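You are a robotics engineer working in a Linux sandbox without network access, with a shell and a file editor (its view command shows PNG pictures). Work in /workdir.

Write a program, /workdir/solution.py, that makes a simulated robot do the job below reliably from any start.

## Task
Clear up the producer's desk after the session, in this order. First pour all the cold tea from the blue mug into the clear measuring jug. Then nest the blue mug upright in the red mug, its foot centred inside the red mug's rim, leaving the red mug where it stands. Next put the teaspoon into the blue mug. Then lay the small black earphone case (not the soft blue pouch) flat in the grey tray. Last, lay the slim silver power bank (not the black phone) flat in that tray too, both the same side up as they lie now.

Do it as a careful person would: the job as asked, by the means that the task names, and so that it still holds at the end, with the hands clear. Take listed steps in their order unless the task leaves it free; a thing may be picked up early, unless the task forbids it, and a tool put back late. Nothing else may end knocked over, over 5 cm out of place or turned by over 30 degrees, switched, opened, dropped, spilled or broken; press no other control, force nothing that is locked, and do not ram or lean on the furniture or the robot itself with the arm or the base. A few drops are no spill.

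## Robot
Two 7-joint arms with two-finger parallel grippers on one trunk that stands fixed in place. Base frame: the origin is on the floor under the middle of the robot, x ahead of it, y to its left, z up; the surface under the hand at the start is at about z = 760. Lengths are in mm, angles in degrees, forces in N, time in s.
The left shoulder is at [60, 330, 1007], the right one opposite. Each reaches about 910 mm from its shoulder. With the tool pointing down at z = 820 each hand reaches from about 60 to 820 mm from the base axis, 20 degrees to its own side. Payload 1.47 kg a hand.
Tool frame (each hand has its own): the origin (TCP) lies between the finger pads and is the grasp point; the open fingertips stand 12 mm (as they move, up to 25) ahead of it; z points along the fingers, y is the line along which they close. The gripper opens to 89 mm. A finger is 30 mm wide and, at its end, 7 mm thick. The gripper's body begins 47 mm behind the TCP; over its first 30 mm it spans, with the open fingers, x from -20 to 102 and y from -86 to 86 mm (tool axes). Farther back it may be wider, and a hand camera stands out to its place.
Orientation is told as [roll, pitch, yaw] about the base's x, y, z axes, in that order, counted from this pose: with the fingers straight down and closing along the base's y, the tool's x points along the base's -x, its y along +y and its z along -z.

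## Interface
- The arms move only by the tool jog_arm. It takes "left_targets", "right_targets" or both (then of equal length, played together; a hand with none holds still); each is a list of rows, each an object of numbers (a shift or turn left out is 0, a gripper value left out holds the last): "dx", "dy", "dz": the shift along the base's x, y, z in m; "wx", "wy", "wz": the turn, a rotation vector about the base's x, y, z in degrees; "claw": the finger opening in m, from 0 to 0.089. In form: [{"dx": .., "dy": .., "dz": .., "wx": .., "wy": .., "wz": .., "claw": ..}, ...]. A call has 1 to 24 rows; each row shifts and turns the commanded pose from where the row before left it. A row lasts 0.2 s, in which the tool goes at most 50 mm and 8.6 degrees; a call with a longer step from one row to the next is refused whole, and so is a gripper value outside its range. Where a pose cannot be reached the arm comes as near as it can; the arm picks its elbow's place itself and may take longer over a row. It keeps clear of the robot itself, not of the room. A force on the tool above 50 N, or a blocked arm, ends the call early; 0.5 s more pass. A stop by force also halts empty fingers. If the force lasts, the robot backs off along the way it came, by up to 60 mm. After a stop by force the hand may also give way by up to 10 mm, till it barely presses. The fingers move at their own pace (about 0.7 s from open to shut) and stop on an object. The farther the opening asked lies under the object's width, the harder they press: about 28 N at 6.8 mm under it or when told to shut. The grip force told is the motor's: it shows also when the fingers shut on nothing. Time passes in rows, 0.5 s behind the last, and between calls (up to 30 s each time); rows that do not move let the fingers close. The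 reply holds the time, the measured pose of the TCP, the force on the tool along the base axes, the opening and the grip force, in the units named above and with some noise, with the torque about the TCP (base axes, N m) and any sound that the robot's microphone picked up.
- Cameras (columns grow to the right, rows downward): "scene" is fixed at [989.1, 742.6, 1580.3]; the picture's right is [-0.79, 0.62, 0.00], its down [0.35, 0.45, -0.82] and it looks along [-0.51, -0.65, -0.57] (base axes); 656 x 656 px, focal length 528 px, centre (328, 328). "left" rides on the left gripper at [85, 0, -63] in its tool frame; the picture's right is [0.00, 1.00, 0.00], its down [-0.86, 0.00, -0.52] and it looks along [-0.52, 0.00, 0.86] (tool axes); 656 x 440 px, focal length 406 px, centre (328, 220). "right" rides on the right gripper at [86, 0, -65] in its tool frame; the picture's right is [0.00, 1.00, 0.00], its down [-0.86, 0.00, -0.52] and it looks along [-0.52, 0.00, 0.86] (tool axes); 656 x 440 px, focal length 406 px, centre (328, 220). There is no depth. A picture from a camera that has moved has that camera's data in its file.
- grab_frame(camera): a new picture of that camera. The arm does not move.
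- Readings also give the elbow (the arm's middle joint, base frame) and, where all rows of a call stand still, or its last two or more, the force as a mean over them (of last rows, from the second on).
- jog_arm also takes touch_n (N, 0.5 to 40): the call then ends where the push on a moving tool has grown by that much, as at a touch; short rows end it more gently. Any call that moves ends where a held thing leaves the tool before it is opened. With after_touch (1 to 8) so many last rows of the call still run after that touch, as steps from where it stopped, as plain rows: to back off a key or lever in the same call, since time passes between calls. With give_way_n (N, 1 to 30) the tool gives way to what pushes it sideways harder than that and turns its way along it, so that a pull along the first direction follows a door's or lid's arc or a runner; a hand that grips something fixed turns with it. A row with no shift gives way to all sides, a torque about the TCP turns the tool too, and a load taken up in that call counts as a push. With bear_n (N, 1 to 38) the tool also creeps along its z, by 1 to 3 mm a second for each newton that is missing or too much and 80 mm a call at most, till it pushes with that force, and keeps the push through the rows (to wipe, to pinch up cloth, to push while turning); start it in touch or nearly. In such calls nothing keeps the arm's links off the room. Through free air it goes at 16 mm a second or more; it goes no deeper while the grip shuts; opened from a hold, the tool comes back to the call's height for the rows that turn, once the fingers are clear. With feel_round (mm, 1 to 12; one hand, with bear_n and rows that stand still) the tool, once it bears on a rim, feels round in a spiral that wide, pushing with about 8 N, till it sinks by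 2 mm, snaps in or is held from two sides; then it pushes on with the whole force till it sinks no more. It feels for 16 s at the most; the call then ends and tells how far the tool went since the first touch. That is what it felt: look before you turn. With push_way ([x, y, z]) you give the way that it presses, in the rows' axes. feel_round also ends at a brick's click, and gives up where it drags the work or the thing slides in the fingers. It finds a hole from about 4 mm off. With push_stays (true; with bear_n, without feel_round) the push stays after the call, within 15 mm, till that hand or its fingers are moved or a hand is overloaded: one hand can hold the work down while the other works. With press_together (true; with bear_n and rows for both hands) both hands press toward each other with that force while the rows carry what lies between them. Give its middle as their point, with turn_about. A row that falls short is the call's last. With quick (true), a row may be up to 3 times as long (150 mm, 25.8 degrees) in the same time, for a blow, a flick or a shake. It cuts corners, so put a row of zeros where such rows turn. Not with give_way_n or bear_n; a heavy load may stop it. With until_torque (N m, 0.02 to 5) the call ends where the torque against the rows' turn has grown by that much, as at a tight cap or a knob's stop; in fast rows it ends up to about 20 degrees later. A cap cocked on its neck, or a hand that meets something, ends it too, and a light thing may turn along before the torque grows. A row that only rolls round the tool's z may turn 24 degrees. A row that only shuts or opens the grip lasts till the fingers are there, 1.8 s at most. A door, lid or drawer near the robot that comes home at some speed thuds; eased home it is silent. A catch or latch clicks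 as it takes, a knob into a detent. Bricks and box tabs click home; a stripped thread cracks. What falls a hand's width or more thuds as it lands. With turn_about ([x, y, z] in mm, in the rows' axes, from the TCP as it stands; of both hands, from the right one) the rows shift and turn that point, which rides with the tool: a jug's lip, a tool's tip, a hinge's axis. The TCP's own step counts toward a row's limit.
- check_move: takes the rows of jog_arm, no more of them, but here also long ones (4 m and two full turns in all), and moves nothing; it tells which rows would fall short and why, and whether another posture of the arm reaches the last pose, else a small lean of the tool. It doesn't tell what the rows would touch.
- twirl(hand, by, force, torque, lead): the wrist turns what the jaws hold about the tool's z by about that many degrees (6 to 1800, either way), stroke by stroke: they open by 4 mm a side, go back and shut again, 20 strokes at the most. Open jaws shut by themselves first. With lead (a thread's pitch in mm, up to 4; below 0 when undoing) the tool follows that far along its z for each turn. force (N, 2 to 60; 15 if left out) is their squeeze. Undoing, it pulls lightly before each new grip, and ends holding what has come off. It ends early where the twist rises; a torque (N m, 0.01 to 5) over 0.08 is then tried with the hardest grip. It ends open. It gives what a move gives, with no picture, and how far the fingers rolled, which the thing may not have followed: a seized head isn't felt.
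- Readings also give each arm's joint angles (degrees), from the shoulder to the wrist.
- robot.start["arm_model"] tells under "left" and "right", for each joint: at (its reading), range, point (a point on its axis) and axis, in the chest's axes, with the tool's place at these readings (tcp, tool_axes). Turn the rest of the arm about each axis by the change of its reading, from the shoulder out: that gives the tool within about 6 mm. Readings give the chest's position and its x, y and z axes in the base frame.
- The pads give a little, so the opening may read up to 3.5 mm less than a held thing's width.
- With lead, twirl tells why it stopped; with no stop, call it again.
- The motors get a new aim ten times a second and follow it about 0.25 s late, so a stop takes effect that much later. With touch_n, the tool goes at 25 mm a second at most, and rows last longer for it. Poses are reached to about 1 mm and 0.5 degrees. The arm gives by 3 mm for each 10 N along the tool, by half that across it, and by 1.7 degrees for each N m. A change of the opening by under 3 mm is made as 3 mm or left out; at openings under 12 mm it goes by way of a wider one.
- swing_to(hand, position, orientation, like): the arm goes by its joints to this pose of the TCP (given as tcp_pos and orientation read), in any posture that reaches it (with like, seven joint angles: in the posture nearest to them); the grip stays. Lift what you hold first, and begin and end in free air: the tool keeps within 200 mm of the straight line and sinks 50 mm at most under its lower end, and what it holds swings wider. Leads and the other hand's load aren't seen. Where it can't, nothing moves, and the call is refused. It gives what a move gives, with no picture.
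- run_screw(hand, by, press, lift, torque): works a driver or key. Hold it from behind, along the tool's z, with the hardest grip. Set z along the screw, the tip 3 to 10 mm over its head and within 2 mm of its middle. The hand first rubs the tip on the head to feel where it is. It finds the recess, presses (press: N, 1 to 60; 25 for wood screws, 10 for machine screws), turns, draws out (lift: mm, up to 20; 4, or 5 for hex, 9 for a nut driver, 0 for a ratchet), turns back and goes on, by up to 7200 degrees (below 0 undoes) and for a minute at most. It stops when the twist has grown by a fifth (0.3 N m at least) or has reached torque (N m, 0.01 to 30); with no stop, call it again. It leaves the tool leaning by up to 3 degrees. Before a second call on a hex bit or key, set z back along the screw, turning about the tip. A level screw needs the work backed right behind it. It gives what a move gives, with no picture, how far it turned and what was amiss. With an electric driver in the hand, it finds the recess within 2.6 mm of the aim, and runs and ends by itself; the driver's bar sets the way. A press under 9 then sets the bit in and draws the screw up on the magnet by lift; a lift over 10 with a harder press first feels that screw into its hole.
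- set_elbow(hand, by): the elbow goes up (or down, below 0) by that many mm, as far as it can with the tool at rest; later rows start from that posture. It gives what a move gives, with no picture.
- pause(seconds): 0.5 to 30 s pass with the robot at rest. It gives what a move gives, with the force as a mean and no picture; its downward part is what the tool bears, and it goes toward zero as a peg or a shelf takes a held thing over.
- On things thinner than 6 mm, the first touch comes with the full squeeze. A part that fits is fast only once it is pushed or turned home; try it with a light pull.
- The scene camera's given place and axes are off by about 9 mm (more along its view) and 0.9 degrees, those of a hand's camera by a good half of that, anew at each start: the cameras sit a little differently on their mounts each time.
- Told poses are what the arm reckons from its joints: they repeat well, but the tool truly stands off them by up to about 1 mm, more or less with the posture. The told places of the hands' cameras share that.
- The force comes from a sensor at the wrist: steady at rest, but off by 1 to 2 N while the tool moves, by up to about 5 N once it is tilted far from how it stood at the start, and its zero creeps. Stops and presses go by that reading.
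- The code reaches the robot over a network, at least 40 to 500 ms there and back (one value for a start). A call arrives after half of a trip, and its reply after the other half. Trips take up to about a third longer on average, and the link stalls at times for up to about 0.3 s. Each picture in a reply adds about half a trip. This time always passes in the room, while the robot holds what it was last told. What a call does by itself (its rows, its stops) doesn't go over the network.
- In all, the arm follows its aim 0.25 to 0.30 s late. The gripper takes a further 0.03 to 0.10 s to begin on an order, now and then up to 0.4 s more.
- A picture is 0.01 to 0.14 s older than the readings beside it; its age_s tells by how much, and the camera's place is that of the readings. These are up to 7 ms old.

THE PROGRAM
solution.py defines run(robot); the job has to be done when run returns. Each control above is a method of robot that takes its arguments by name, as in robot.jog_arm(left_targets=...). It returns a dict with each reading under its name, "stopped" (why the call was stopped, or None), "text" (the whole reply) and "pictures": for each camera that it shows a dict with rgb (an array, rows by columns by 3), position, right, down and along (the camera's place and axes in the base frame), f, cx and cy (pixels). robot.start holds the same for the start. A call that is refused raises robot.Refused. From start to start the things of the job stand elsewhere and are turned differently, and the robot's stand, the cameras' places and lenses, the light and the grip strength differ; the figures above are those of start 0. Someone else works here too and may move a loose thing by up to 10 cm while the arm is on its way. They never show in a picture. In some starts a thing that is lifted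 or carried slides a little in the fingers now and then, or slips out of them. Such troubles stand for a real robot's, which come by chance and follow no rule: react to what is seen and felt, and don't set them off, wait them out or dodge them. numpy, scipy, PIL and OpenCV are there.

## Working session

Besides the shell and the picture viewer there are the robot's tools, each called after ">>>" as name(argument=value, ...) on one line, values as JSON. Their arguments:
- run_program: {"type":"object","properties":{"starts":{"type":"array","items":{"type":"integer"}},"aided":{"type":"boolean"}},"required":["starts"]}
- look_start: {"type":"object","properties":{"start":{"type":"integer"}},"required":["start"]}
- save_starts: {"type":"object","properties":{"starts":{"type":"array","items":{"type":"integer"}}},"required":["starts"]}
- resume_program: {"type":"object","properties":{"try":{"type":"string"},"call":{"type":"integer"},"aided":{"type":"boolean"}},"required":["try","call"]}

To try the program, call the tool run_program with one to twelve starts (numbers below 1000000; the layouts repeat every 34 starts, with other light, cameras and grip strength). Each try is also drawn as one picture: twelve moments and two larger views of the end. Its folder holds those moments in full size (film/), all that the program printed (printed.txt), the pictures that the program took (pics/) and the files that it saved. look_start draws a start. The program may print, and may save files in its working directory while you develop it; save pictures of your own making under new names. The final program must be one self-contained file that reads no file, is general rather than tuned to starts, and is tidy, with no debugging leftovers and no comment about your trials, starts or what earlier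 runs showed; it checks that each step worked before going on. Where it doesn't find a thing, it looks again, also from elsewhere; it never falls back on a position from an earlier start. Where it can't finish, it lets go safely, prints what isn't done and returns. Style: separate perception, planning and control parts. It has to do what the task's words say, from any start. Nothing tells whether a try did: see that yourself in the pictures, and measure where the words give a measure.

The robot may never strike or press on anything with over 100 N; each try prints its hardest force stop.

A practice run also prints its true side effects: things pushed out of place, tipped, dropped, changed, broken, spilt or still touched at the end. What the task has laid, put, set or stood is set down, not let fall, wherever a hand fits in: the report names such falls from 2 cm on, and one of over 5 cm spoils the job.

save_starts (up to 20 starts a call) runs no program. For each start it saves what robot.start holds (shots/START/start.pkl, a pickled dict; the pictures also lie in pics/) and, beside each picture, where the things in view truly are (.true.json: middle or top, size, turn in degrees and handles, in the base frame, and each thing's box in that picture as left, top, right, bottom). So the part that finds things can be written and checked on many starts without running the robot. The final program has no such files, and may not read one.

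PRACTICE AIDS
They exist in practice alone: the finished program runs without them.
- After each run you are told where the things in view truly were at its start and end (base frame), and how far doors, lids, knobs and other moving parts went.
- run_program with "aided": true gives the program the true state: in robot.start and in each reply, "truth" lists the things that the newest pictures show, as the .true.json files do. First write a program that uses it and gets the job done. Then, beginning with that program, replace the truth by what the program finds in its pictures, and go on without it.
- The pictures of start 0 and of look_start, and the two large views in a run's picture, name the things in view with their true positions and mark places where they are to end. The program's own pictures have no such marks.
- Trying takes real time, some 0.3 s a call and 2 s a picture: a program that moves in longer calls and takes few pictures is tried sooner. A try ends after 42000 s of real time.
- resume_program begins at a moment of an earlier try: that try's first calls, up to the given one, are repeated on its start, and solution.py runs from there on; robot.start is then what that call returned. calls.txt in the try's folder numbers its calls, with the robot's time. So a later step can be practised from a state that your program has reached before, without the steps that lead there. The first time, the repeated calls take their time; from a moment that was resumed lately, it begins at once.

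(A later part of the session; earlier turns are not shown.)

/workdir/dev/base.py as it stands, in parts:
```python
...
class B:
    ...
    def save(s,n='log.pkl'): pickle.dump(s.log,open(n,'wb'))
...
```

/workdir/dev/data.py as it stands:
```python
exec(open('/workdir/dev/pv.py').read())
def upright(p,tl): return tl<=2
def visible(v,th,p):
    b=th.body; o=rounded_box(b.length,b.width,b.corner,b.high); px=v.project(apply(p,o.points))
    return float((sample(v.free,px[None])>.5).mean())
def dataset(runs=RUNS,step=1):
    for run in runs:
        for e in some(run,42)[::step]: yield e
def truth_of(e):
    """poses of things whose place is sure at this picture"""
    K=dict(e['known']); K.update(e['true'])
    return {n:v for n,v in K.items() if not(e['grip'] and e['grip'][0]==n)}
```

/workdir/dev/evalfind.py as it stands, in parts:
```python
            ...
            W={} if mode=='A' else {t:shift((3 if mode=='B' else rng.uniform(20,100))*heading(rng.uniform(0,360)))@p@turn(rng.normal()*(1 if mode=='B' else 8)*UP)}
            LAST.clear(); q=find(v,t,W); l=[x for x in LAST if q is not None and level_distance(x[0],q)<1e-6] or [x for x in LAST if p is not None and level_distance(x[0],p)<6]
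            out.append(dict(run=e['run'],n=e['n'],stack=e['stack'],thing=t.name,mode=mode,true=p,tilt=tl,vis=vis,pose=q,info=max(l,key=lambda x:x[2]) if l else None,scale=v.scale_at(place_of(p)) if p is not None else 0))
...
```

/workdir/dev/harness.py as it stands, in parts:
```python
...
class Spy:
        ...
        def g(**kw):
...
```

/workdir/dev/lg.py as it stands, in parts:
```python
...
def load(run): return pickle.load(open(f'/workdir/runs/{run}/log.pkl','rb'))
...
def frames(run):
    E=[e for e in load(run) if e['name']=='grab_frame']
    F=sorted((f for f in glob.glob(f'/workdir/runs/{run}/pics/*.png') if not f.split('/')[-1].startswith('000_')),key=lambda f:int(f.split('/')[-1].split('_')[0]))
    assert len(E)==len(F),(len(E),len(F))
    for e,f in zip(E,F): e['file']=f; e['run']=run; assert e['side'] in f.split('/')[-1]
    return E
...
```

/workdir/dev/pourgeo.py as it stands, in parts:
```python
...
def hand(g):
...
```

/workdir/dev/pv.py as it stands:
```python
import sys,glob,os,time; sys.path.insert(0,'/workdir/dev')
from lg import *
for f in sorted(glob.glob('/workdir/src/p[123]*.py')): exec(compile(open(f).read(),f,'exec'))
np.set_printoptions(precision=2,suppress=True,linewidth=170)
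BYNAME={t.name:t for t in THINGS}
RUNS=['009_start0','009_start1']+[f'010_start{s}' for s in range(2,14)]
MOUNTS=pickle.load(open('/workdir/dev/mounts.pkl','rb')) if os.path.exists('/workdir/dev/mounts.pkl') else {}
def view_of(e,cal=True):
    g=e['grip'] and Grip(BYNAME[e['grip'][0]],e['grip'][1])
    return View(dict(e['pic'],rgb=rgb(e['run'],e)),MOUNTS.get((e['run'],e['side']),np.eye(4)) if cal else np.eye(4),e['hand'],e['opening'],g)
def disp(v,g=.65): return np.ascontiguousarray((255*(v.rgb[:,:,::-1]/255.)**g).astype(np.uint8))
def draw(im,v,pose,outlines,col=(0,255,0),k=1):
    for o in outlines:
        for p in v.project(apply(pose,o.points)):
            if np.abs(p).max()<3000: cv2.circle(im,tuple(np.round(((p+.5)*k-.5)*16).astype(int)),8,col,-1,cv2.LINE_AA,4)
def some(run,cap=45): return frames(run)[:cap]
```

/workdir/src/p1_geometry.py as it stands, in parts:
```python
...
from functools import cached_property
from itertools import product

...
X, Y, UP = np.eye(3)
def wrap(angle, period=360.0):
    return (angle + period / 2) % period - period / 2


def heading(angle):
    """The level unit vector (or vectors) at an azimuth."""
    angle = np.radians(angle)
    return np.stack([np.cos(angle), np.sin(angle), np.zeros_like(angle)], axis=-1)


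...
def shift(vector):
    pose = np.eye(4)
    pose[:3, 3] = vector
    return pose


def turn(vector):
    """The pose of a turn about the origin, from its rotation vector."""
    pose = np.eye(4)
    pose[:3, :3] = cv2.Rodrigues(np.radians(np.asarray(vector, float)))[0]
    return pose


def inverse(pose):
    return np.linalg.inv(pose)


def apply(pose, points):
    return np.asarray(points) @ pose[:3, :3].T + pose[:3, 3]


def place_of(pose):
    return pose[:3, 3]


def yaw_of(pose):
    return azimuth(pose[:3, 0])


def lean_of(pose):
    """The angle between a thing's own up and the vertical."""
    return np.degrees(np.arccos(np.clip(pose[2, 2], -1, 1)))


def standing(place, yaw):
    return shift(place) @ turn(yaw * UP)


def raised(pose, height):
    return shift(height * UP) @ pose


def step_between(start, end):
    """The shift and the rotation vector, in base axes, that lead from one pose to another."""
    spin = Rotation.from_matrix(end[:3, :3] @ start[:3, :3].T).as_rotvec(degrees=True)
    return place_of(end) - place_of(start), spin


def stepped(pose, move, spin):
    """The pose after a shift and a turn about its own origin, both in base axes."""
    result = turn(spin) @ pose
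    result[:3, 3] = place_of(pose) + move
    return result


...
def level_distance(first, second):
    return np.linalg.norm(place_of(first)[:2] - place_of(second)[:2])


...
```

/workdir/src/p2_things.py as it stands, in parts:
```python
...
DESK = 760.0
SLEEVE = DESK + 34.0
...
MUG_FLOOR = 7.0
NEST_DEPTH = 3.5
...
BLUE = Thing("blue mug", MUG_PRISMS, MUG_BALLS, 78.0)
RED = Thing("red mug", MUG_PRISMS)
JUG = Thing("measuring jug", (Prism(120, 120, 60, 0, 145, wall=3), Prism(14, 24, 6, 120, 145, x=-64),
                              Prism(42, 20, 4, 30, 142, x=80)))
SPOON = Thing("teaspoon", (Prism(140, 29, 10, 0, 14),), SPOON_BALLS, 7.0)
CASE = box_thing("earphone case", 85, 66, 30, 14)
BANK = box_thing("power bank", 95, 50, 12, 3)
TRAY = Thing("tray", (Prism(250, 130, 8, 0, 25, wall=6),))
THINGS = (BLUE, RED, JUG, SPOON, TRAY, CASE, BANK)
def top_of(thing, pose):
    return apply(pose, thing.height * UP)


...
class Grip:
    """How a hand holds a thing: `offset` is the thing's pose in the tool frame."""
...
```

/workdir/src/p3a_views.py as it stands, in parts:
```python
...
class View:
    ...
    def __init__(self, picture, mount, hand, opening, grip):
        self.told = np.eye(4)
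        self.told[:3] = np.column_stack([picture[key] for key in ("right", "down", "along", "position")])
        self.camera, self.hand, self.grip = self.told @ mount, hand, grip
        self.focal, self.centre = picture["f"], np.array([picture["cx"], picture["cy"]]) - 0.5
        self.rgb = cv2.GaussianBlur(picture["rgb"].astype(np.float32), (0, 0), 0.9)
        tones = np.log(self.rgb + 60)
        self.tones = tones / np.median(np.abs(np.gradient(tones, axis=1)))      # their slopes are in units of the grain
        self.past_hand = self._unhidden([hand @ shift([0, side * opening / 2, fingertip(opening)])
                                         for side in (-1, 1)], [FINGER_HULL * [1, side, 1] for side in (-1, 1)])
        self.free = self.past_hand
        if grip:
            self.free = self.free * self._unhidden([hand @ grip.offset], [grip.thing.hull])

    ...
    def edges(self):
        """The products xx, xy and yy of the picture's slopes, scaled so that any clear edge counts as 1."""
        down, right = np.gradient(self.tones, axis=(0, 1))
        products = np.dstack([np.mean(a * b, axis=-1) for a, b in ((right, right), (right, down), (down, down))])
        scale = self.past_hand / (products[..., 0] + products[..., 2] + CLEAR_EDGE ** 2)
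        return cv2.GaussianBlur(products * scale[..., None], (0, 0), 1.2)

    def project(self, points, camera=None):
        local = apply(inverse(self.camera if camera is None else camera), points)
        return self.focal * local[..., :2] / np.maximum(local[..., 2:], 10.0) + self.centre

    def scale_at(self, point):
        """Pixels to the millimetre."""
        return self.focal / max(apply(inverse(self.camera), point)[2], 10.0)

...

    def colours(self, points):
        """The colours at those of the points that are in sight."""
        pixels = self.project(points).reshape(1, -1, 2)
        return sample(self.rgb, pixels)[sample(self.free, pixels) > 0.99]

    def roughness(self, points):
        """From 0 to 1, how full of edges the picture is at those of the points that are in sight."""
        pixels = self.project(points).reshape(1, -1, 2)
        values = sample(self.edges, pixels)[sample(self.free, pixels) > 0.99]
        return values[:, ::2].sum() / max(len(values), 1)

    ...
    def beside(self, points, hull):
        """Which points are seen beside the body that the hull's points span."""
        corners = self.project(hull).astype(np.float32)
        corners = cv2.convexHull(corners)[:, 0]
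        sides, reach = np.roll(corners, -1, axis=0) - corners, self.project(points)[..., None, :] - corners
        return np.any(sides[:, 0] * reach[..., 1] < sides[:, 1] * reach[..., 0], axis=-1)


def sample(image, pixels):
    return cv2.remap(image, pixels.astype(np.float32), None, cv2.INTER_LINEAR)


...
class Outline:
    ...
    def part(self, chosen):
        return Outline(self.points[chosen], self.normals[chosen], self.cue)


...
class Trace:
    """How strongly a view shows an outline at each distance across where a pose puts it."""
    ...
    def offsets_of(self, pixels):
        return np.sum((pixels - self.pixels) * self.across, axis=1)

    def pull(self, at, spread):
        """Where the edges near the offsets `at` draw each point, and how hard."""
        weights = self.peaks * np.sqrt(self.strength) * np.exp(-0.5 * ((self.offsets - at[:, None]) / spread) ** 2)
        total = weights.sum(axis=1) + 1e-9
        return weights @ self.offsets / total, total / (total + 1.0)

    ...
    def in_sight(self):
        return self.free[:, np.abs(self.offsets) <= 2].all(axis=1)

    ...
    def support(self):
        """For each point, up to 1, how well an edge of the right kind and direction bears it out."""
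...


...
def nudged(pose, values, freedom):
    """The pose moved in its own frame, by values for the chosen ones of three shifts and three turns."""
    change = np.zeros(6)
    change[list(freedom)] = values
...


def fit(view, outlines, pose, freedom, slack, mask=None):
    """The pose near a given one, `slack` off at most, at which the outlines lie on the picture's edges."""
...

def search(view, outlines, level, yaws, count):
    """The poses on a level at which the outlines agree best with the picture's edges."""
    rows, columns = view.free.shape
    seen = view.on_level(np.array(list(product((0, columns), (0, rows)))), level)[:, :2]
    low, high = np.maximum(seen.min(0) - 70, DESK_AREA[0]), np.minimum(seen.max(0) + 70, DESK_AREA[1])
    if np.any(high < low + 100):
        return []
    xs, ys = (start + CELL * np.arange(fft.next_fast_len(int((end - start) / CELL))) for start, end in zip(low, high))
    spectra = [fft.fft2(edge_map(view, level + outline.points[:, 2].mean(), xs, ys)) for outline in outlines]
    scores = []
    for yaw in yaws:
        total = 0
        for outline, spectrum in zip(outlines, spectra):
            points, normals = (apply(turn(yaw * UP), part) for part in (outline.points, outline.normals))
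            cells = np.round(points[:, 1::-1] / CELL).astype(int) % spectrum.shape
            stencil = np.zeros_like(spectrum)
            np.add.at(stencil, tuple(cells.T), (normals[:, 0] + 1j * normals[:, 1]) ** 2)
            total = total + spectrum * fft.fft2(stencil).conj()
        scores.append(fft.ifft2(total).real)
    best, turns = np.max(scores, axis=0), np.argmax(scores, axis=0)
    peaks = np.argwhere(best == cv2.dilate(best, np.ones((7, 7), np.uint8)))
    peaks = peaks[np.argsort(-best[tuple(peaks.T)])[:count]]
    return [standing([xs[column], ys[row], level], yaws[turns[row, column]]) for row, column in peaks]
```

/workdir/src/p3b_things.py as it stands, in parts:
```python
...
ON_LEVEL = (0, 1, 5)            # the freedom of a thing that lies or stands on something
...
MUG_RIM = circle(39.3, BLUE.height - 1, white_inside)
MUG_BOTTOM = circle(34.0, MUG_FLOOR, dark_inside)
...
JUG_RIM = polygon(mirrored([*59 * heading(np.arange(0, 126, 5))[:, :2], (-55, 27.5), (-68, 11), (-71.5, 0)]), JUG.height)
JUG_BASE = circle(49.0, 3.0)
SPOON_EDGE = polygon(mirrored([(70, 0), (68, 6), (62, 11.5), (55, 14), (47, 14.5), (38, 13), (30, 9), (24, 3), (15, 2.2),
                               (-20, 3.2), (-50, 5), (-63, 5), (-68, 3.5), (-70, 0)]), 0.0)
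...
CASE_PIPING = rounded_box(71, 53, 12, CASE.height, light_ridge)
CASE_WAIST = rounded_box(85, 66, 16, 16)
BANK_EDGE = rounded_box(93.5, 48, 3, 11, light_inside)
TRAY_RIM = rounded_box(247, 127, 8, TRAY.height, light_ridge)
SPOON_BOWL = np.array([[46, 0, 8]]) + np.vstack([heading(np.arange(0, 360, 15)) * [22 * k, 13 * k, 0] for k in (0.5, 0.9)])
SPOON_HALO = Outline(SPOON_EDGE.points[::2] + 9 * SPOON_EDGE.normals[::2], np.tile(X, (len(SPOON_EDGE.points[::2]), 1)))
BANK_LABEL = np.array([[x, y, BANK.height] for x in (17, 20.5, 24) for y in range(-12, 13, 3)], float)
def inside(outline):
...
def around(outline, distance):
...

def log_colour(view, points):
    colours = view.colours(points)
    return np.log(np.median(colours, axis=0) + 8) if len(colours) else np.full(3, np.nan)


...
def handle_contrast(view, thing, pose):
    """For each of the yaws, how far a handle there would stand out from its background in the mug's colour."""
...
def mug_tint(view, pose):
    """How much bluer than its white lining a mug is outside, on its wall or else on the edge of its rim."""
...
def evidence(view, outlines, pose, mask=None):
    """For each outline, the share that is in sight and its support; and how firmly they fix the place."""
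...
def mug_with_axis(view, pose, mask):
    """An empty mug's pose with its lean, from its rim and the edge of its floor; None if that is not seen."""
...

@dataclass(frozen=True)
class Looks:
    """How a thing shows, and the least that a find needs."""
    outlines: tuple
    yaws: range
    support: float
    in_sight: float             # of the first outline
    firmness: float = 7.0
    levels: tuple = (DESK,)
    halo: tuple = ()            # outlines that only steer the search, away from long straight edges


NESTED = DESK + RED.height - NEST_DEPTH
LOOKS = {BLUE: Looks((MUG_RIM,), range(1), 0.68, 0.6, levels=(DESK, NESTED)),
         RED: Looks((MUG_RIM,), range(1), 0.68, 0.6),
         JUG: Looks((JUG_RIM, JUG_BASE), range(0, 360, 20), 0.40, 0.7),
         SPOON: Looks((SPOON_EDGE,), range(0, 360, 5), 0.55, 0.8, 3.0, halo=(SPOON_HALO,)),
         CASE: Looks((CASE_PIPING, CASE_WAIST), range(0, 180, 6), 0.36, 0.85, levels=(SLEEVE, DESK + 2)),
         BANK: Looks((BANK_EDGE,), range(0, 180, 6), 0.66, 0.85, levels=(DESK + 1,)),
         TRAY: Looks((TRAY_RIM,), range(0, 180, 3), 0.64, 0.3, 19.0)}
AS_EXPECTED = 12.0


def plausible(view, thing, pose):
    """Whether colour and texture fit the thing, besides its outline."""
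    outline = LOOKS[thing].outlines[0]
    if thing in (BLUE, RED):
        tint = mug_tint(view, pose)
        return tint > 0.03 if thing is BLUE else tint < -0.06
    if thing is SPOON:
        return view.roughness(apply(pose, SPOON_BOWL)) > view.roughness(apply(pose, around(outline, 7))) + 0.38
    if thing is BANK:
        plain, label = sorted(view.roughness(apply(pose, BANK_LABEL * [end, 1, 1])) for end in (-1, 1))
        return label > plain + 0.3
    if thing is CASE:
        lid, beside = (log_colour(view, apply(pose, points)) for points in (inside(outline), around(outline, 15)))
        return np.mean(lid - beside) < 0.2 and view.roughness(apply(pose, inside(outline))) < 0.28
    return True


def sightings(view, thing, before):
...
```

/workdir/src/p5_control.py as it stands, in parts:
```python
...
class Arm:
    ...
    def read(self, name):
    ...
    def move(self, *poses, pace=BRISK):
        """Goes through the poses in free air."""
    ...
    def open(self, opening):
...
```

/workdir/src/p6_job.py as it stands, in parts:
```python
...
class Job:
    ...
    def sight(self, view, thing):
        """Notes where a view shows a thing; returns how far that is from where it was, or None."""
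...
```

View /workdir/dev/v.png

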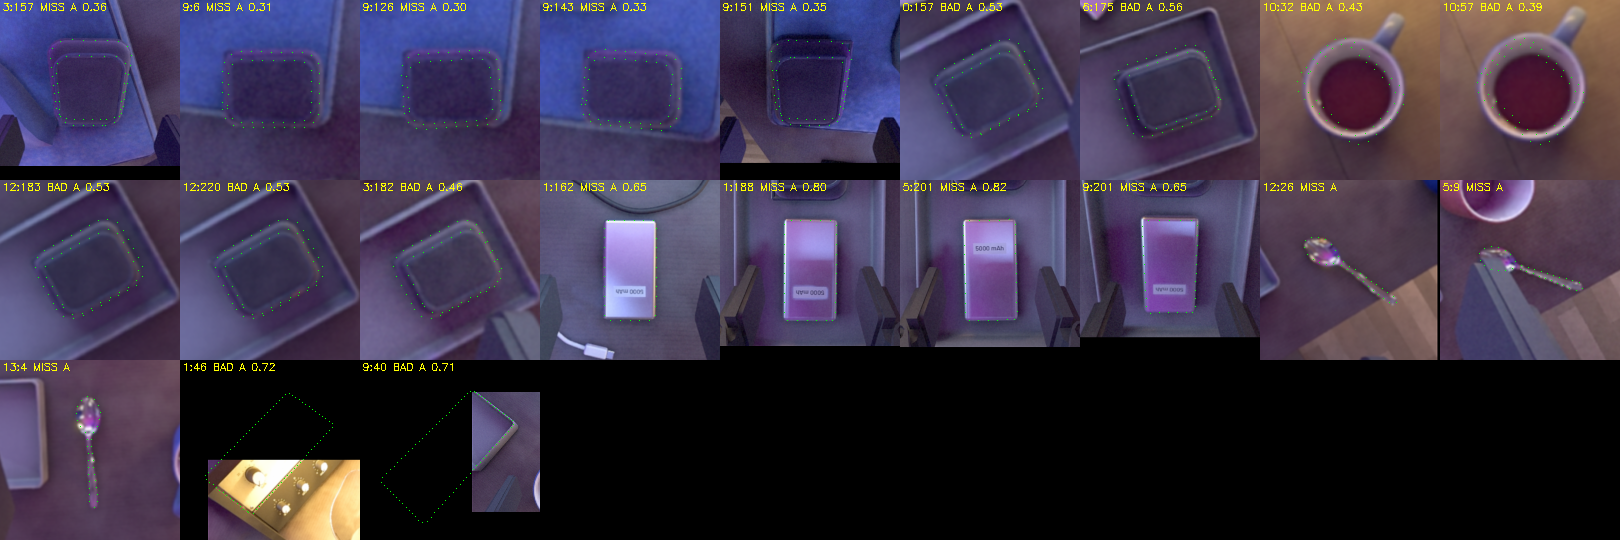

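```bash
cd /workdir && cat > dev/t.py <<'E'
exec(open('/workdir/dev/data.py').read())
R=[]; L=LOOKS[CASE]
for e in dataset(RUNS[int(sys.argv[1])::2]):
    if e['grip'] and e['grip'][0]=='earphone case': continue
    v=view_of(e); K=truth_of(e); p=K.get('earphone case',(None,))[0]
    for lev in L.levels:
        for s in search(v,L.outlines,lev,L.yaws,8):
            if v.roughness(apply(s,inside(CASE_PIPING)))>.35: continue
            q=fit(v,L.outlines,s,ON_LEVEL,5); tr=[Trace(v,o,q,3) for o in L.outlines]
            if tr[0].in_sight.mean()<.8: continue
            d=999 if p is None else np.linalg.norm(place_of(p)-place_of(q)); a=0 if p is None else abs(wrap(yaw_of(p)-yaw_of(q),180))
            lid,bes=(log_colour(v,apply(q,P)) for P in(inside(CASE_PIPING),around(CASE_PIPING,15)))
            w=tr[1]; vis=w.in_sight&v.beside(apply(q,CASE_WAIST.points),apply(q,around(CASE_PIPING,1)))
            side=[w.support[vis&(CASE_WAIST.normals@heading(k)>.5)].mean() if (vis&(CASE_WAIST.normals@heading(k)>.5)).sum()>3 else tr[0].support[CASE_PIPING.normals@heading(k)>.5].mean() for k in(0,90,180,270)]
            R.append([d,a,int(e['run'][9:]),e['n'],tr[0].support[tr[0].in_sight].mean(),w.support[w.in_sight].mean(),w.support[vis].mean() if vis.any() else 0,min(side),v.roughness(apply(q,inside(CASE_PIPING))),*lid,*(lid-bes),np.log(np.median(v.rgb)+8),v.scale_at(place_of(q))])
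np.save(f'dev/R{sys.argv[1]}.npy',np.array(R))
E
export OMP_NUM_THREADS=1 OPENBLAS_NUM_THREADS=1; python dev/t.py 0 & python dev/t.py 1; wait
python - <<'E'
import numpy as np
np.set_printoptions(precision=2,suppress=True,linewidth=190)
R=np.vstack([np.load(f'/workdir/dev/R{i}.npy') for i in(0,1)])
X=np.column_stack([R[:,4:9],R[:,9]-R[:,11],R[:,9]-R[:,10],R[:,9:12].mean(1)-R[:,15],R[:,12:15].mean(1),R[:,16]])
T=(R[:,0]<6)&(R[:,1]<8); F=R[:,0]>70
print('pip waist waistvis minside rough R-B R-G lum-med lum-bes scale'); print(T.sum(),F.sum()); print(np.percentile(X[T],[0,3,10,50,90,97,100],axis=0))
G=F&(X[:,4]<.27)&(X[:,5]<.15)&(X[:,8]<.15)&(X[:,7]<.4); i=np.flatnonzero(G); i=i[np.argsort(-(X[i,0]+X[i,2]))][:14]
print(np.column_stack([R[i,2:4],X[i]]))
i=np.flatnonzero(T); i=i[np.argsort((X[i,0]+X[i,2]))][:10]; print(np.column_stack([R[i,2:4],X[i]]))
E
```

```text
pip waist waistvis minside rough R-B R-G lum-med lum-bes scale
100 4832
[[ 0.24  0.29  0.4   0.21  0.11 -0.76  0.04 -0.66 -0.56  0.77]
 [ 0.31  0.45  0.5   0.27  0.11 -0.72  0.06 -0.61 -0.45  0.77]
 [ 0.35  0.52  0.57  0.29  0.13 -0.69  0.09 -0.52 -0.41  0.81]
 [ 0.49  0.63  0.67  0.49  0.19 -0.59  0.17 -0.35 -0.3   0.85]
 [ 0.58  0.74  0.75  0.68  0.21 -0.42  0.32 -0.15 -0.04  2.3 ]
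 [ 0.64  0.77  0.79  0.7   0.23 -0.32  0.35 -0.09  0.02  2.5 ]
 [ 0.76  0.79  0.82  0.74  0.24 -0.25  0.4  -0.01  0.37  2.65]]
[[  4.   134.     0.2    0.55   0.67   0.41   0.23  -0.01   0.56  -0.22  -0.63   0.84]
 [ 12.   113.     0.08   0.38   0.78   0.01   0.15  -0.17   0.24   0.02  -0.13   2.87]
 [  2.   122.     0.23   0.55   0.63   0.34   0.23  -0.12   0.38   0.03  -0.25   0.79]
 [  0.    88.     0.12   0.34   0.73   0.01   0.1    0.12   0.26   0.04   0.02   2.41]
 [ 10.   115.     0.27   0.56   0.56   0.34   0.24  -0.02   0.54  -0.36  -0.52   0.77]
 [ 10.    32.     0.31   0.36   0.52  -0.01   0.16  -0.36   0.07   0.25   0.14   0.77]
 [  5.    89.     0.31   0.51   0.51   0.41   0.24  -0.08   0.82  -0.24  -0.02   0.79]
 [ 11.    94.     0.26   0.54   0.54   0.36   0.23  -0.13   0.57  -0.19  -0.16   0.78]
 [  6.    97.     0.23   0.57   0.57   0.46   0.24  -0.11   0.57  -0.29  -0.31   0.82]
 [  2.   136.     0.2    0.51   0.6    0.3    0.17  -0.04   0.54  -0.09  -0.46   0.78]
 [  4.   125.     0.26   0.46   0.52   0.11   0.24  -0.35   0.34  -0.13   0.01   0.83]
 [  3.   117.     0.05   0.36   0.72   0.     0.18   0.04   0.32  -0.18  -0.08   2.88]
 [  7.   143.     0.29   0.48   0.48   0.36   0.22   0.02   1.22  -0.4   -0.29   0.78]
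 [ 10.   107.     0.22   0.55   0.55   0.44   0.25  -0.11   0.36  -0.41  -0.5    1.32]]
[[  9.   126.     0.24   0.5    0.5    0.39   0.23  -0.59   0.29  -0.53  -0.56   0.83]
 [  9.     6.     0.24   0.51   0.51   0.38   0.23  -0.58   0.29  -0.52  -0.56   0.83]
 [  9.   143.     0.25   0.56   0.56   0.45   0.21  -0.64   0.2   -0.4   -0.43   0.83]
 [  9.   151.     0.37   0.35   0.45   0.28   0.19  -0.59   0.28  -0.35  -0.36   2.42]
 [  9.   134.     0.44   0.41   0.43   0.3    0.19  -0.65   0.2   -0.33  -0.43   2.65]
 [  3.   157.     0.34   0.45   0.56   0.21   0.19  -0.52   0.28  -0.35  -0.29   2.5 ]
 [  8.   171.     0.32   0.53   0.58   0.29   0.2   -0.48   0.39  -0.48  -0.41   1.76]
 [  8.   174.     0.34   0.45   0.57   0.32   0.2   -0.5    0.32  -0.45  -0.31   2.26]
 [  9.   131.     0.33   0.52   0.58   0.3    0.21  -0.56   0.34  -0.5   -0.33   1.84]
 [  3.   154.     0.37   0.51   0.55   0.31   0.18  -0.51   0.35  -0.44  -0.37   1.9 ]]
```

```bash
cd /workdir && python - <<'E'
s=open('/workdir/src/p3b_things.py').read()
a=s.index("@dataclass(frozen=True)\nclass Looks"); s=s[:a]+'''@dataclass(frozen=True)
class Looks:
    """How a thing shows, and the least that a find needs."""
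    outlines: tuple
    yaws: range
    support: tuple              # for each outline
    in_sight: float             # of the first outline
    firmness: float = 7.0
    levels: tuple = (DESK,)
    halo: tuple = ()            # outlines that only steer the search, away from long straight edges


NESTED = DESK + RED.height - NEST_DEPTH
LOOKS = {BLUE: Looks((MUG_RIM,), range(1), (0.68,), 0.6, levels=(DESK, NESTED)),
         RED: Looks((MUG_RIM,), range(1), (0.68,), 0.6),
         JUG: Looks((JUG_RIM, JUG_BASE), range(0, 360, 20), (0.38, 0.3), 0.7),
         SPOON: Looks((SPOON_EDGE,), range(0, 360, 5), (0.55,), 0.85, 2.5, halo=(SPOON_HALO,)),
         CASE: Looks((CASE_PIPING, CASE_WAIST), range(0, 180, 6), (0.21, 0.4), 0.85, levels=(SLEEVE, DESK + 2)),
         BANK: Looks((BANK_EDGE,), range(0, 180, 6), (0.64,), 0.85, levels=(DESK + 1,)),
         TRAY: Looks((TRAY_RIM,), range(0, 180, 3), (0.64,), 0.4, 19.0)}
AS_EXPECTED = 12.0
FARTHEST_MOVE = 220.0


@dataclass(frozen=True)
class Sighting:
    merit: float
    pose: np.ndarray


def shown_outlines(view, thing, pose):
    """The thing's outlines, without what the thing itself hides."""
    if thing is CASE:
        return CASE_PIPING, CASE_WAIST.part(view.beside(apply(pose, CASE_WAIST.points), apply(pose, around(CASE_PIPING, 1))))
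    return LOOKS[thing].outlines


def has_texture(view, thing, pose):
    """Whether the surface at a pose, which may be a little off, looks like the thing's."""
    if thing is SPOON:
        return view.roughness(apply(pose, SPOON_BOWL)) > view.roughness(apply(pose, around(SPOON_EDGE, 8))) + 0.36
    if thing is BANK:
        label = max(view.roughness(apply(pose, BANK_LABEL * [end, 1, 1])) for end in (-1, 1))
        return label > 0.45 and view.roughness(apply(pose, BANK_LABEL * [0.2, 1, 1])) < label - 0.15
    if thing is CASE:
        lid = apply(pose, inside(CASE_PIPING))
        colour = log_colour(view, lid)
        return view.roughness(lid) < 0.3 and colour[0] < colour[2] - 0.12 and colour.mean() < view.brightness + 0.12
    return True


def is_coloured_as(view, thing, pose):
    tint = mug_tint(view, pose)
    return tint > 0.03 if thing is BLUE else tint < -0.06


def sightings(view, thing, before):
    """All the places where the view seems to show the thing."""
    looks, seeds = LOOKS[thing], []
    for level in looks.levels:
        found = search(view, looks.outlines + looks.halo, level, looks.yaws)
        seeds += list(islice((seed for seed in found if (before is None or level_distance(seed, before) < FARTHEST_MOVE)
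                              and has_texture(view, thing, seed)), 4))
    usual = looks.levels[0]
    if before is not None:
        usual = min(looks.levels, key=lambda level: abs(level - before[2, 3]))
        seeds.append(standing([*place_of(before)[:2], usual], yaw_of(before)))
    for seed in seeds:
        outlines = shown_outlines(view, thing, seed)
        pose = fit(view, outlines, seed, ON_LEVEL, 5)
        in_sight, support, firmness = evidence(view, outlines, pose)
        expected = before is not None and np.linalg.norm(place_of(pose) - place_of(before)) < AS_EXPECTED
        margins = (support - looks.support + 0.06 * expected)[in_sight >= min(in_sight[0], 0.25)]
        LAST.append((pose, in_sight, margins.min(), firmness, expected))
        if (margins.min() > 0 and in_sight[0] > looks.in_sight * (0.7 if expected else 1.0) and firmness > looks.firmness
                and has_texture(view, thing, pose)
                and (thing not in (BLUE, RED) or expected or is_coloured_as(view, thing, pose))):
            yield Sighting(margins.mean() + 0.12 * (abs(pose[2, 3] - usual) < 1) + 0.3 * in_sight[0], pose)
LAST = []


def find(view, thing, before):
    """The best sighting of a thing that was last seen at `before`, or None."""
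    best = max(sightings(view, thing, before), key=lambda sighting: sighting.merit, default=None)
    if best is None or thing not in (BLUE, RED):
        return best
    yaws, contrast = handle_contrast(view, thing, best.pose)
    if contrast.max() > 0.12:
        return Sighting(best.merit + contrast.max(), best.pose @ turn(yaws[contrast.argmax()] * UP))
    if before is not None and level_distance(best.pose, before) < AS_EXPECTED:
        return Sighting(best.merit, standing(place_of(best.pose), yaw_of(before)))
    return best if thing is RED or best.pose[2, 3] > DESK + 1 else None


def held_grip(view):
    """The grip as the view shows it, or None; a held thing can slide and swing between the pads."""
    thing, believed, mask = view.grip.thing, view.hand @ view.grip.offset, view.past_hand
    if thing is SPOON:
        return None
    outlines, freedom = (LOOKS[thing].outlines, (0, 1, 2) if thing is BLUE else range(5))
    seeds = [stepped(believed, -sunk * UP, swung * view.hand[:3, 1])
             for sunk, swung in product((-6, 0, 7, 15), (0,) if thing is BLUE else (-8, 0, 8))]
    poses = [fit(view, outlines, seed, freedom, 6, mask) for seed in seeds]
    supports = [evidence(view, outlines, pose, mask)[1].mean() for pose in poses]
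    pose = poses[np.argmax(supports)]
    LAST.append(max(supports))
    if max(supports) < np.mean(LOOKS[thing].support):
        return None
    if thing is BLUE and not has_tea(view, pose):
        pose = mug_with_axis(view, pose, mask)
    return None if pose is None else Grip(thing, inverse(view.hand) @ pose)


def has_tea(view, pose):
    """Whether the inside of the mug is the deep red of tea, against its white lining."""
    bottom, lining = (log_colour(view, apply(pose, points), view.past_hand)
                      for points in (inside(MUG_BOTTOM), around(MUG_RIM, -4)))
    return (bottom - lining) @ [1.0, -0.5, -0.5] > 0.44
'''
s=s.replace('''def log_colour(view, points):
    colours = view.colours(points)''','''def log_colour(view, points, mask=None):
    colours = view.colours(points, mask)''')
open('/workdir/src/p3b_things.py','w').write(s)
s=open('/workdir/src/p3a_views.py').read()
s=s.replace('''    def colours(self, points):
        """The colours at those of the points that are in sight."""
        pixels = self.project(points).reshape(1, -1, 2)
        return sample(self.rgb, pixels)[sample(self.free, pixels) > 0.99]''','''    def colours(self, points, mask=None):
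        """The colours at those of the points that are in sight."""
        pixels = self.project(points).reshape(1, -1, 2)
        return sample(self.rgb, pixels)[sample(self.free if mask is None else mask, pixels) > 0.99]''')
s=s.replace("        tones = np.log(self.rgb + 60)\n","        self.brightness = np.log(np.median(self.rgb) + 8)\n        tones = np.log(self.rgb + 60)\n")
s=s.replace("def search(view, outlines, level, yaws, count):","def search(view, outlines, level, yaws):").replace("[:count]]","[:40]]").replace('''agree best with the picture's edges."""''','''agree with the picture's edges, the best first."""''')
open('/workdir/src/p3a_views.py','w').write(s)
s=open('/workdir/src/p1_geometry.py').read().replace("import product","import islice, product"); open('/workdir/src/p1_geometry.py','w').write(s)
s=open('/workdir/dev/evalfind.py').read().replace(",count","").replace("q=find(v,t,W);","q=find(v,t,W.get(t)); q=q and q.pose;"); open('/workdir/dev/evalfind.py','w').write(s)
E
cat > dev/t.py <<'E'
exec(open('/workdir/dev/data.py').read())
ims=[]; TN={'earphone case':'earphone case','power bank':'slim power bank'}
for e in dataset():
    if not e['grip'] or e['grip'][0] not in TN: continue
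    n=e['grip'][0]; v=view_of(e); t=[t for t in e['r']['truth'] if t['name']==TN[n] and 'centre' in t]
    if not t: continue
    t=t[0]; LAST.clear(); g=held_grip(v); th=BYNAME[n]; b=e['hand']@e['grip'][1]; loc=lambda p:(e['hand'][:3,:3].T@(apply(p,th.height/2*UP)-t['centre'])).round(1)
    print(e['run'][9:],e['n'],n[:5],'tilt',t['tilt'],'believed',loc(b),'u %.2f'%LAST[-1],*(('est',loc(e['hand']@g.offset),'lean %.1f'%lean_of(e['hand']@g.offset)) if g else ()))
E
python dev/t.py
```

```text
0 141 earph tilt 0 believed [ 0.4  0.7 -0. ] u 0.47 est [ 2.5 -0.2 -1.2] lean 1.2
0 178 power tilt 0 believed [ 0.1  0.1 -0.2] u 0.88 est [-0.1 -0.1 -1.4] lean 0.6
1 142 earph tilt 0 believed [ 0.5 -0.1 -0.1] u 0.45 est [-1.5  0.4 -2. ] lean 5.1
1 177 power tilt 0 believed [ 0.6 -0.2 -0. ] u 0.92 est [-0.7 -0.4 -2.3] lean 3.2
3 167 earph tilt 1 believed [-0.4 -0.1  0.4] u 0.36 est [ 2.7 -0.5  2.7] lean 4.8
3 203 power tilt 0 believed [ 0.5 -0.3 -0.7] u 0.80 est [-2.5  1.7  1.9] lean 1.1
5 153 earph tilt 1 believed [ 0.9  0.2 -6.9] u 0.48 est [0.7 0.2 0.6] lean 2.0
5 189 power tilt 0 believed [ 1.2  0.5 -1. ] u 0.75 est [-0.5  0.3  2.3] lean 12.3
6 158 earph tilt 0 believed [0.9 0.6 0.1] u 0.47 est [ 3.3  1.1 -0.6] lean 0.9
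6 194 power tilt 0 believed [ 0.  -0.   0.2] u 0.81 est [ 0.7  1.1 -0.5] lean 0.2
8 182 earph tilt 1 believed [ 0.5  0.  -1. ] u 0.41 est [-3.   1.7 -1.7] lean 3.1
8 215 power tilt 0 believed [ 0.5 -0.2  0.2] u 0.80 est [-3.5  1.6  4.5] lean 1.5
9 162 earph tilt 1 believed [ 0.3  0.7 -0.5] u 0.29
9 192 power tilt 0 believed [ 0.2  0.6 -0.8] u 0.68 est [1.9 1.  4.6] lean 8.3
10 172 earph tilt 0 believed [-1.  -0.7 -0.5] u 0.49 est [1.2 0.1 0.6] lean 5.9
10 209 power tilt 1 believed [ 0.  -0.1 -0.7] u 0.91 est [-3.7  0.9  4. ] lean 0.8
11 155 earph tilt 0 believed [ 0.5  0.5 -9.9] u 0.58 est [-0.3  0.2 -2.2] lean 5.2
11 192 earph tilt 0 believed [-0.3  0.5 -6.9] u 0.58 est [-1.5  0.  -1.9] lean 7.0
11 226 power tilt 0 believed [ 0.6 -0.3 -0.5] u 0.92 est [ 0.3  0.2 -0.5] lean 3.8
12 168 earph tilt 0 believed [ 0.4 -0.1  0.1] u 0.40 est [1.9 1.7 1.2] lean 3.7
12 203 power tilt 9 believed [ 1.9 -0.4 -6.2] u 0.89 est [-2.1 -0.3 -1.3] lean 10.4
12 240 power tilt 3 believed [ 2.2  0.1 -4.4] u 0.87 est [-1.5  0.3 -1. ] lean 5.5
13 161 earph tilt 1 believed [ 0.3 -0.6  0.1] u 0.55 est [ 2.6 -0.7  1. ] lean 2.7
13 194 power tilt 0 believed [-0.2 -0.3  0.1] u 0.90 est [-4.6  0.7  4.1] lean 0.2
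```

```bash
cd /workdir && python - <<'E'
s=open('/workdir/src/p3b_things.py').read()
s=s.replace('''        pose = fit(view, outlines, seed, ON_LEVEL, 5)
        in_sight, support, firmness = evidence(view, outlines, pose)
''','''        pose = fit(view, outlines, seed, ON_LEVEL if view.calibrated else ON_LEVEL + (2,), 5)
        in_sight, support, firmness = evidence(view, outlines, pose)
''')
s=s.replace('''                and has_texture(view, thing, pose)
''','''                and abs(pose[2, 3] - seed[2, 3]) < 35 and has_texture(view, thing, pose)
''').replace("0.12 * (abs(pose[2, 3] - usual) < 1) + 0.3 * in_sight[0], pose)","0.12 * (seed[2, 3] == usual) + 0.3 * in_sight[0], pose, seed[2, 3])")
s=s.replace('''    merit: float
    pose: np.ndarray
''','''    merit: float
    fitted: np.ndarray
    level: float

    @property
    def pose(self):
        return raised(self.fitted, self.level - self.fitted[2, 3])
''')
a=s.index("    yaws, contrast = handle_contrast(view, thing, best.pose)"); b=s.index("def has_tea")
s=s[:a]+'''    yaws, contrast = handle_contrast(view, thing, best.fitted)
    if contrast.max() > 0.12:
        return Sighting(best.merit + contrast.max(), best.fitted @ turn(yaws[contrast.argmax()] * UP), best.level)
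    if before is not None and level_distance(best.pose, before) < AS_EXPECTED:
        return Sighting(best.merit, standing(place_of(best.fitted), yaw_of(before)), best.level)
    return best if thing is RED or best.level == NESTED else None


def blue_mug_near(view, guesses):
    """The blue mug's pose, with its lean if it is empty, from a close view and a few guesses; or None."""
    mask = view.past_hand
    poses = [fit(view, [MUG_RIM], guess, (0, 1, 2), 7, mask) for guess in guesses]
    supports = [evidence(view, [MUG_RIM], pose, mask)[1][0] for pose in poses]
    pose = poses[np.argmax(supports)]
    if max(supports) < 0.55:
        return None
    return pose if has_tea(view, pose) else mug_with_axis(view, pose, mask)


def held_mug(view):
    """The pose of the mug in the hand, where it may have slid and swung between the pads; or None."""
    return blue_mug_near(view, [view.hand @ view.grip.offset @ shift(-sunk * UP) for sunk in (-6, 0, 8, 16)])


def nested_mug(view, red, yaw):
    """The pose of the blue mug in the red one, however it leans; or None."""
    seat = top_of(RED, red) - NEST_DEPTH * UP
    rims = [seed for seed in search(view, [MUG_RIM], NESTED, [0]) if level_distance(seed, red) < 50][:3]
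    leans = [np.cross(UP, place_of(rim) - seat) / BLUE.height for rim in rims]
    return blue_mug_near(view, [shift(seat) @ turn(np.degrees(lean)) @ turn(yaw * UP) for lean in [np.zeros(3), *leans]])


def spoon_shows_in(view, mug):
    """Whether a straight handle rises from the mug's floor to its rim."""
    shares = np.linspace(0.35, 0.95, 20)[:, None]
    feet = np.array([[x, y, MUG_FLOOR] for x, y in product(range(-28, 29, 4), repeat=2) if np.hypot(x, y) < 29])
    tops = around(MUG_RIM, -6)[None, :, None]
    pixels = view.project(apply(mug, feet[:, None, None] * (1 - shares) + tops * shares)).reshape(-1, len(shares), 2)
    along = pixels[:, -1] - pixels[:, 0]
    length = np.linalg.norm(along, axis=1, keepdims=True)
    agreement = view.agreement(pixels, (along[:, ::-1] * [1, -1] / length)[:, None])
    long_enough = length[:, 0] > 22 * view.scale_at(top_of(BLUE, mug))
    LAST.append(np.percentile(agreement[long_enough], 25, axis=1).max())
    return LAST[-1] > 0.55


'''+s[b:]+'''

def calibrated_mount(views):
    """The camera's true pose in its told frame, at which the views agree about the things; None if they cannot."""
    marks = [(view, thing, found.fitted, found.pose) for view in views for thing in (BLUE, RED, TRAY, BANK)
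             if (found := find(view, thing, None))]
    things = list(dict.fromkeys(thing for _, thing, _, _ in marks))
    if len(marks) < 6:
        return None
    poses = {thing: pose for _, thing, _, pose in marks}
    edges = []
    for view, thing, fitted, pose in marks:
        spin = 0 if thing in (BLUE, RED) else 180 * round((yaw_of(poses[thing]) - yaw_of(pose)) / 180)
        yaw = yaw_of(poses[thing] if thing in (BLUE, RED) else pose) + spin
        trace = Trace(view, LOOKS[thing].outlines[0], standing(place_of(fitted), yaw), 4)
        edges.append((view, thing, trace, *trace.pull(np.zeros(len(trace.pixels)), 1.2)))

    def misfits(values):
        mount, changes = nudged(np.eye(4), values[:6], range(6)), values[6:].reshape(-1, 4)
        parts = [values[:6] / [20, 20, 20, 2, 2, 2], changes[:, 3] * 20]
        for view, thing, trace, offsets, weights in edges:
            *move, swell = changes[things.index(thing)]
            move[2] *= thing in (TRAY, BANK)
            points = apply(nudged(poses[thing], move, ON_LEVEL), around(trace.outline, swell))
            parts.append((trace.offsets_of(view.project(points, view.told @ mount)) - offsets) * weights * trace.in_sight)
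        return parts

    solution = least_squares(lambda values: np.concatenate(misfits(values)), np.zeros(6 + 4 * len(things)), loss="soft_l1")
    LAST.append(np.array([np.sqrt(np.mean(part ** 2)) for part in misfits(solution.x)[2:]]))
    if LAST[-1].max() > 1.5:
        return None
    return nudged(np.eye(4), solution.x[:6], range(6))
'''
open('/workdir/src/p3b_things.py','w').write(s)
s=open('/workdir/src/p3a_views.py').read()
s=s.replace("        self.camera, self.hand, self.grip = self.told @ mount, hand, grip\n","        self.calibrated = mount is not None\n        self.camera, self.hand, self.grip = self.told @ mount if self.calibrated else self.told, hand, grip\n")
open('/workdir/src/p3a_views.py','w').write(s)
s=open('/workdir/dev/pv.py').read().replace("if cal else np.eye(4)","if cal else None"); open('/workdir/dev/pv.py','w').write(s)
E
cat > dev/t.py <<'E'
exec(open('/workdir/dev/data.py').read())
for run in RUNS[int(sys.argv[1])::2]:
  for side in('right','left'):
    F=[e for e in frames(run) if e['side']==side and 'prepare' in e['stack']]; F=F[:1]+F[-3:]; LAST.clear(); t0=time.time()
    M=calibrated_mount([view_of(e,False) for e in F]); T=MOUNTS[run,side]
    if M is None: print(run,side,'NONE',LAST[-1] if isinstance(LAST[-1],np.ndarray) else ''); continue
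    d=inverse(T)@M; print(run[9:],side[0],len(LAST[-1]),'max %.2f'%LAST[-1].max(),d[:3,3],step_between(np.eye(4),d)[1],'at200',apply(d,[0,0,200])-[0,0,200],'%.1fs'%(time.time()-t0))
E
export OMP_NUM_THREADS=1 OPENBLAS_NUM_THREADS=1; python dev/t.py 0 > /tmp/a & python dev/t.py 1; wait; cat /tmp/a
```

```text
009_start1 right NONE 
1 l 6 max 0.38 [0.49 0.28 0.43] [ 0.06 -0.14  0.44] at200 [0.01 0.07 0.43] 2.3s
3 r 7 max 0.53 [-0.79  0.84  0.28] [0.32 0.15 0.03] at200 [-0.27 -0.28  0.28] 2.0s
3 l 6 max 0.81 [0.69 0.83 1.37] [ 0.03 -0.07  0.33] at200 [0.45 0.73 1.37] 1.9s
010_start5 right NONE [  3.91   1.91   0.56   0.38   2.55   3.68   0.69   0.77 205.72]
010_start5 left NONE 
7 r 6 max 0.47 [2.56 0.15 0.55] [ 0.12 -0.13  0.07] at200 [ 2.12 -0.29  0.55] 2.0s
7 l 7 max 0.77 [-3.67 -3.28  1.26] [-0.25  0.53  0.16] at200 [-1.83 -2.42  1.25] 2.0s
9 r 9 max 0.50 [ 1.89 -0.4   0.5 ] [0.07 0.06 0.23] at200 [ 2.1  -0.66  0.5 ] 2.3s
9 l 7 max 0.56 [-0.48  1.2   0.76] [0.24 0.27 0.22] at200 [0.46 0.38 0.76] 2.2s
010_start11 right NONE 
010_start11 left NONE 
13 r 8 max 0.40 [0.38 0.93 0.07] [0.22 0.04 0.07] at200 [0.52 0.15 0.07] 2.1s
010_start13 left NONE 
009_start0 right NONE 
0 l 8 max 0.68 [-1.03 -0.52  0.04] [0.05 0.1  0.73] at200 [-0.69 -0.69  0.04] 2.2s
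2 r 6 max 0.41 [1.47 0.8  1.  ] [ 0.25 -0.15 -0.15] at200 [ 0.96 -0.06  0.99] 2.0s
010_start2 left NONE 
010_start4 right NONE 
010_start4 left NONE 
010_start6 right NONE 
6 l 7 max 0.50 [-1.06 -1.13  1.11] [-0.21  0.15  0.01] at200 [-0.53 -0.4   1.11] 1.9s
8 r 7 max 0.52 [-0.55  1.39 -0.42] [ 0.32 -0.04 -0.  ] at200 [-0.7   0.29 -0.42] 1.9s
010_start8 left NONE 
010_start10 right NONE [ 2.04  4.88  0.6  15.48 97.85  0.76  0.71]
010_start10 left NONE 
010_start12 right NONE 
010_start12 left NONE 
```

```bash
cd /workdir && cat > dev/t.py <<'E'
exec(open('/workdir/dev/data.py').read())
for run in RUNS[int(sys.argv[1])::2]:
    F=[e for e in frames(run) if 'prepare' in e['stack']]; out=[]
    for e in F:
        v=view_of(e,False); vc=view_of(e); K=truth_of(e)
        for t in THINGS:
            p=K.get(t.name,(None,))[0]; vis=visible(vc,t,p) if p is not None else 0; LAST.clear(); f=find(v,t,None)
            if f is None and vis>.9: l=[x for x in LAST if level_distance(x[0],p)<20]; out.append(f"MISS {t.name} {e['n']} "+str([(round(x[2],2),round(x[0][2,3]-p[2,3])) for x in l]))
            if f is not None and (p is None or np.linalg.norm(place_of(f.pose)-place_of(p))>22): out.append(f"BAD {t.name} {e['n']} v{vis:.1f} m{f.merit:.2f} {place_of(f.fitted).round()} {None if p is None else place_of(p).round()}")
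    print(run[9:],len(F),*out,sep='\n   ')
E
export OMP_NUM_THREADS=1 OPENBLAS_NUM_THREADS=1; python dev/t.py 0 > /tmp/a & python dev/t.py 1; wait; cat /tmp/a
```

```text
1
   7
   MISS blue mug 4 [(np.float64(0.22), -9)]
   BAD red mug 4 v0.6 m0.43 [ 642. -534.  765.] [ 773. -141.  760.]
   BAD earphone case 4 v0.0 m0.36 [ 515. -117.  747.] [415. 358. 794.]
3
   15
   BAD earphone case 4 v0.0 m0.40 [ 507. -112.  750.] [472. 361. 794.]
   BAD earphone case 9 v0.0 m0.31 [ 513. -104.  763.] [472. 361. 794.]
5
   10
   BAD red mug 24 v0.0 m0.34 [ 680. -328.  727.] [ 520. -138.  760.]
7
   9
   BAD teaspoon 4 v0.5 m0.38 [597.  12. 753.] [ 461. -103.  760.]
   BAD earphone case 4 v0.0 m0.37 [563. -28. 755.] [407. 458. 794.]
9
   9
11
   11
   MISS blue mug 4 [(np.float64(0.22), -1), (np.float64(-0.26), -3)]
   BAD earphone case 4 v0.0 m0.40 [457. -22. 752.] [393. 456. 794.]
   BAD earphone case 29 v0.0 m0.41 [597. 280. 807.] [393. 456. 794.]
13
   13
   BAD earphone case 4 v0.0 m0.44 [ 508. -181.  787.] [342. 483. 794.]
0
   7
   BAD earphone case 4 v0.0 m0.49 [511. -35. 786.] [491. 459. 794.]
2
   15
   BAD earphone case 32 v0.0 m0.48 [ 463. -140.  783.] [442. 354. 794.]
4
   11
   BAD measuring jug 6 v0.0 m0.43 [306. 460. 757.] [ 689. -243.  760.]
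6
   11
   MISS blue mug 4 [(np.float64(0.2), -7)]
8
   15
   BAD earphone case 4 v0.0 m0.31 [513. -99. 758.] [353. 419. 794.]
   BAD earphone case 9 v0.0 m0.31 [ 523. -104.  766.] [353. 419. 794.]
10
   15
   BAD teaspoon 20 v0.0 m0.43 [ 430. -159.  748.] [ 343. -266.  760.]
   BAD red mug 32 v0.0 m0.42 [ 624. -401.  757.] [ 634. -153.  760.]
   BAD earphone case 32 v0.0 m0.38 [ 452. -125.  754.] [329. 369. 794.]
   BAD red mug 35 v0.0 m0.43 [ 630. -403.  744.] [ 634. -153.  760.]
12
   10
   BAD earphone case 4 v0.0 m0.35 [507. -13. 759.] [444. 458. 794.]
```

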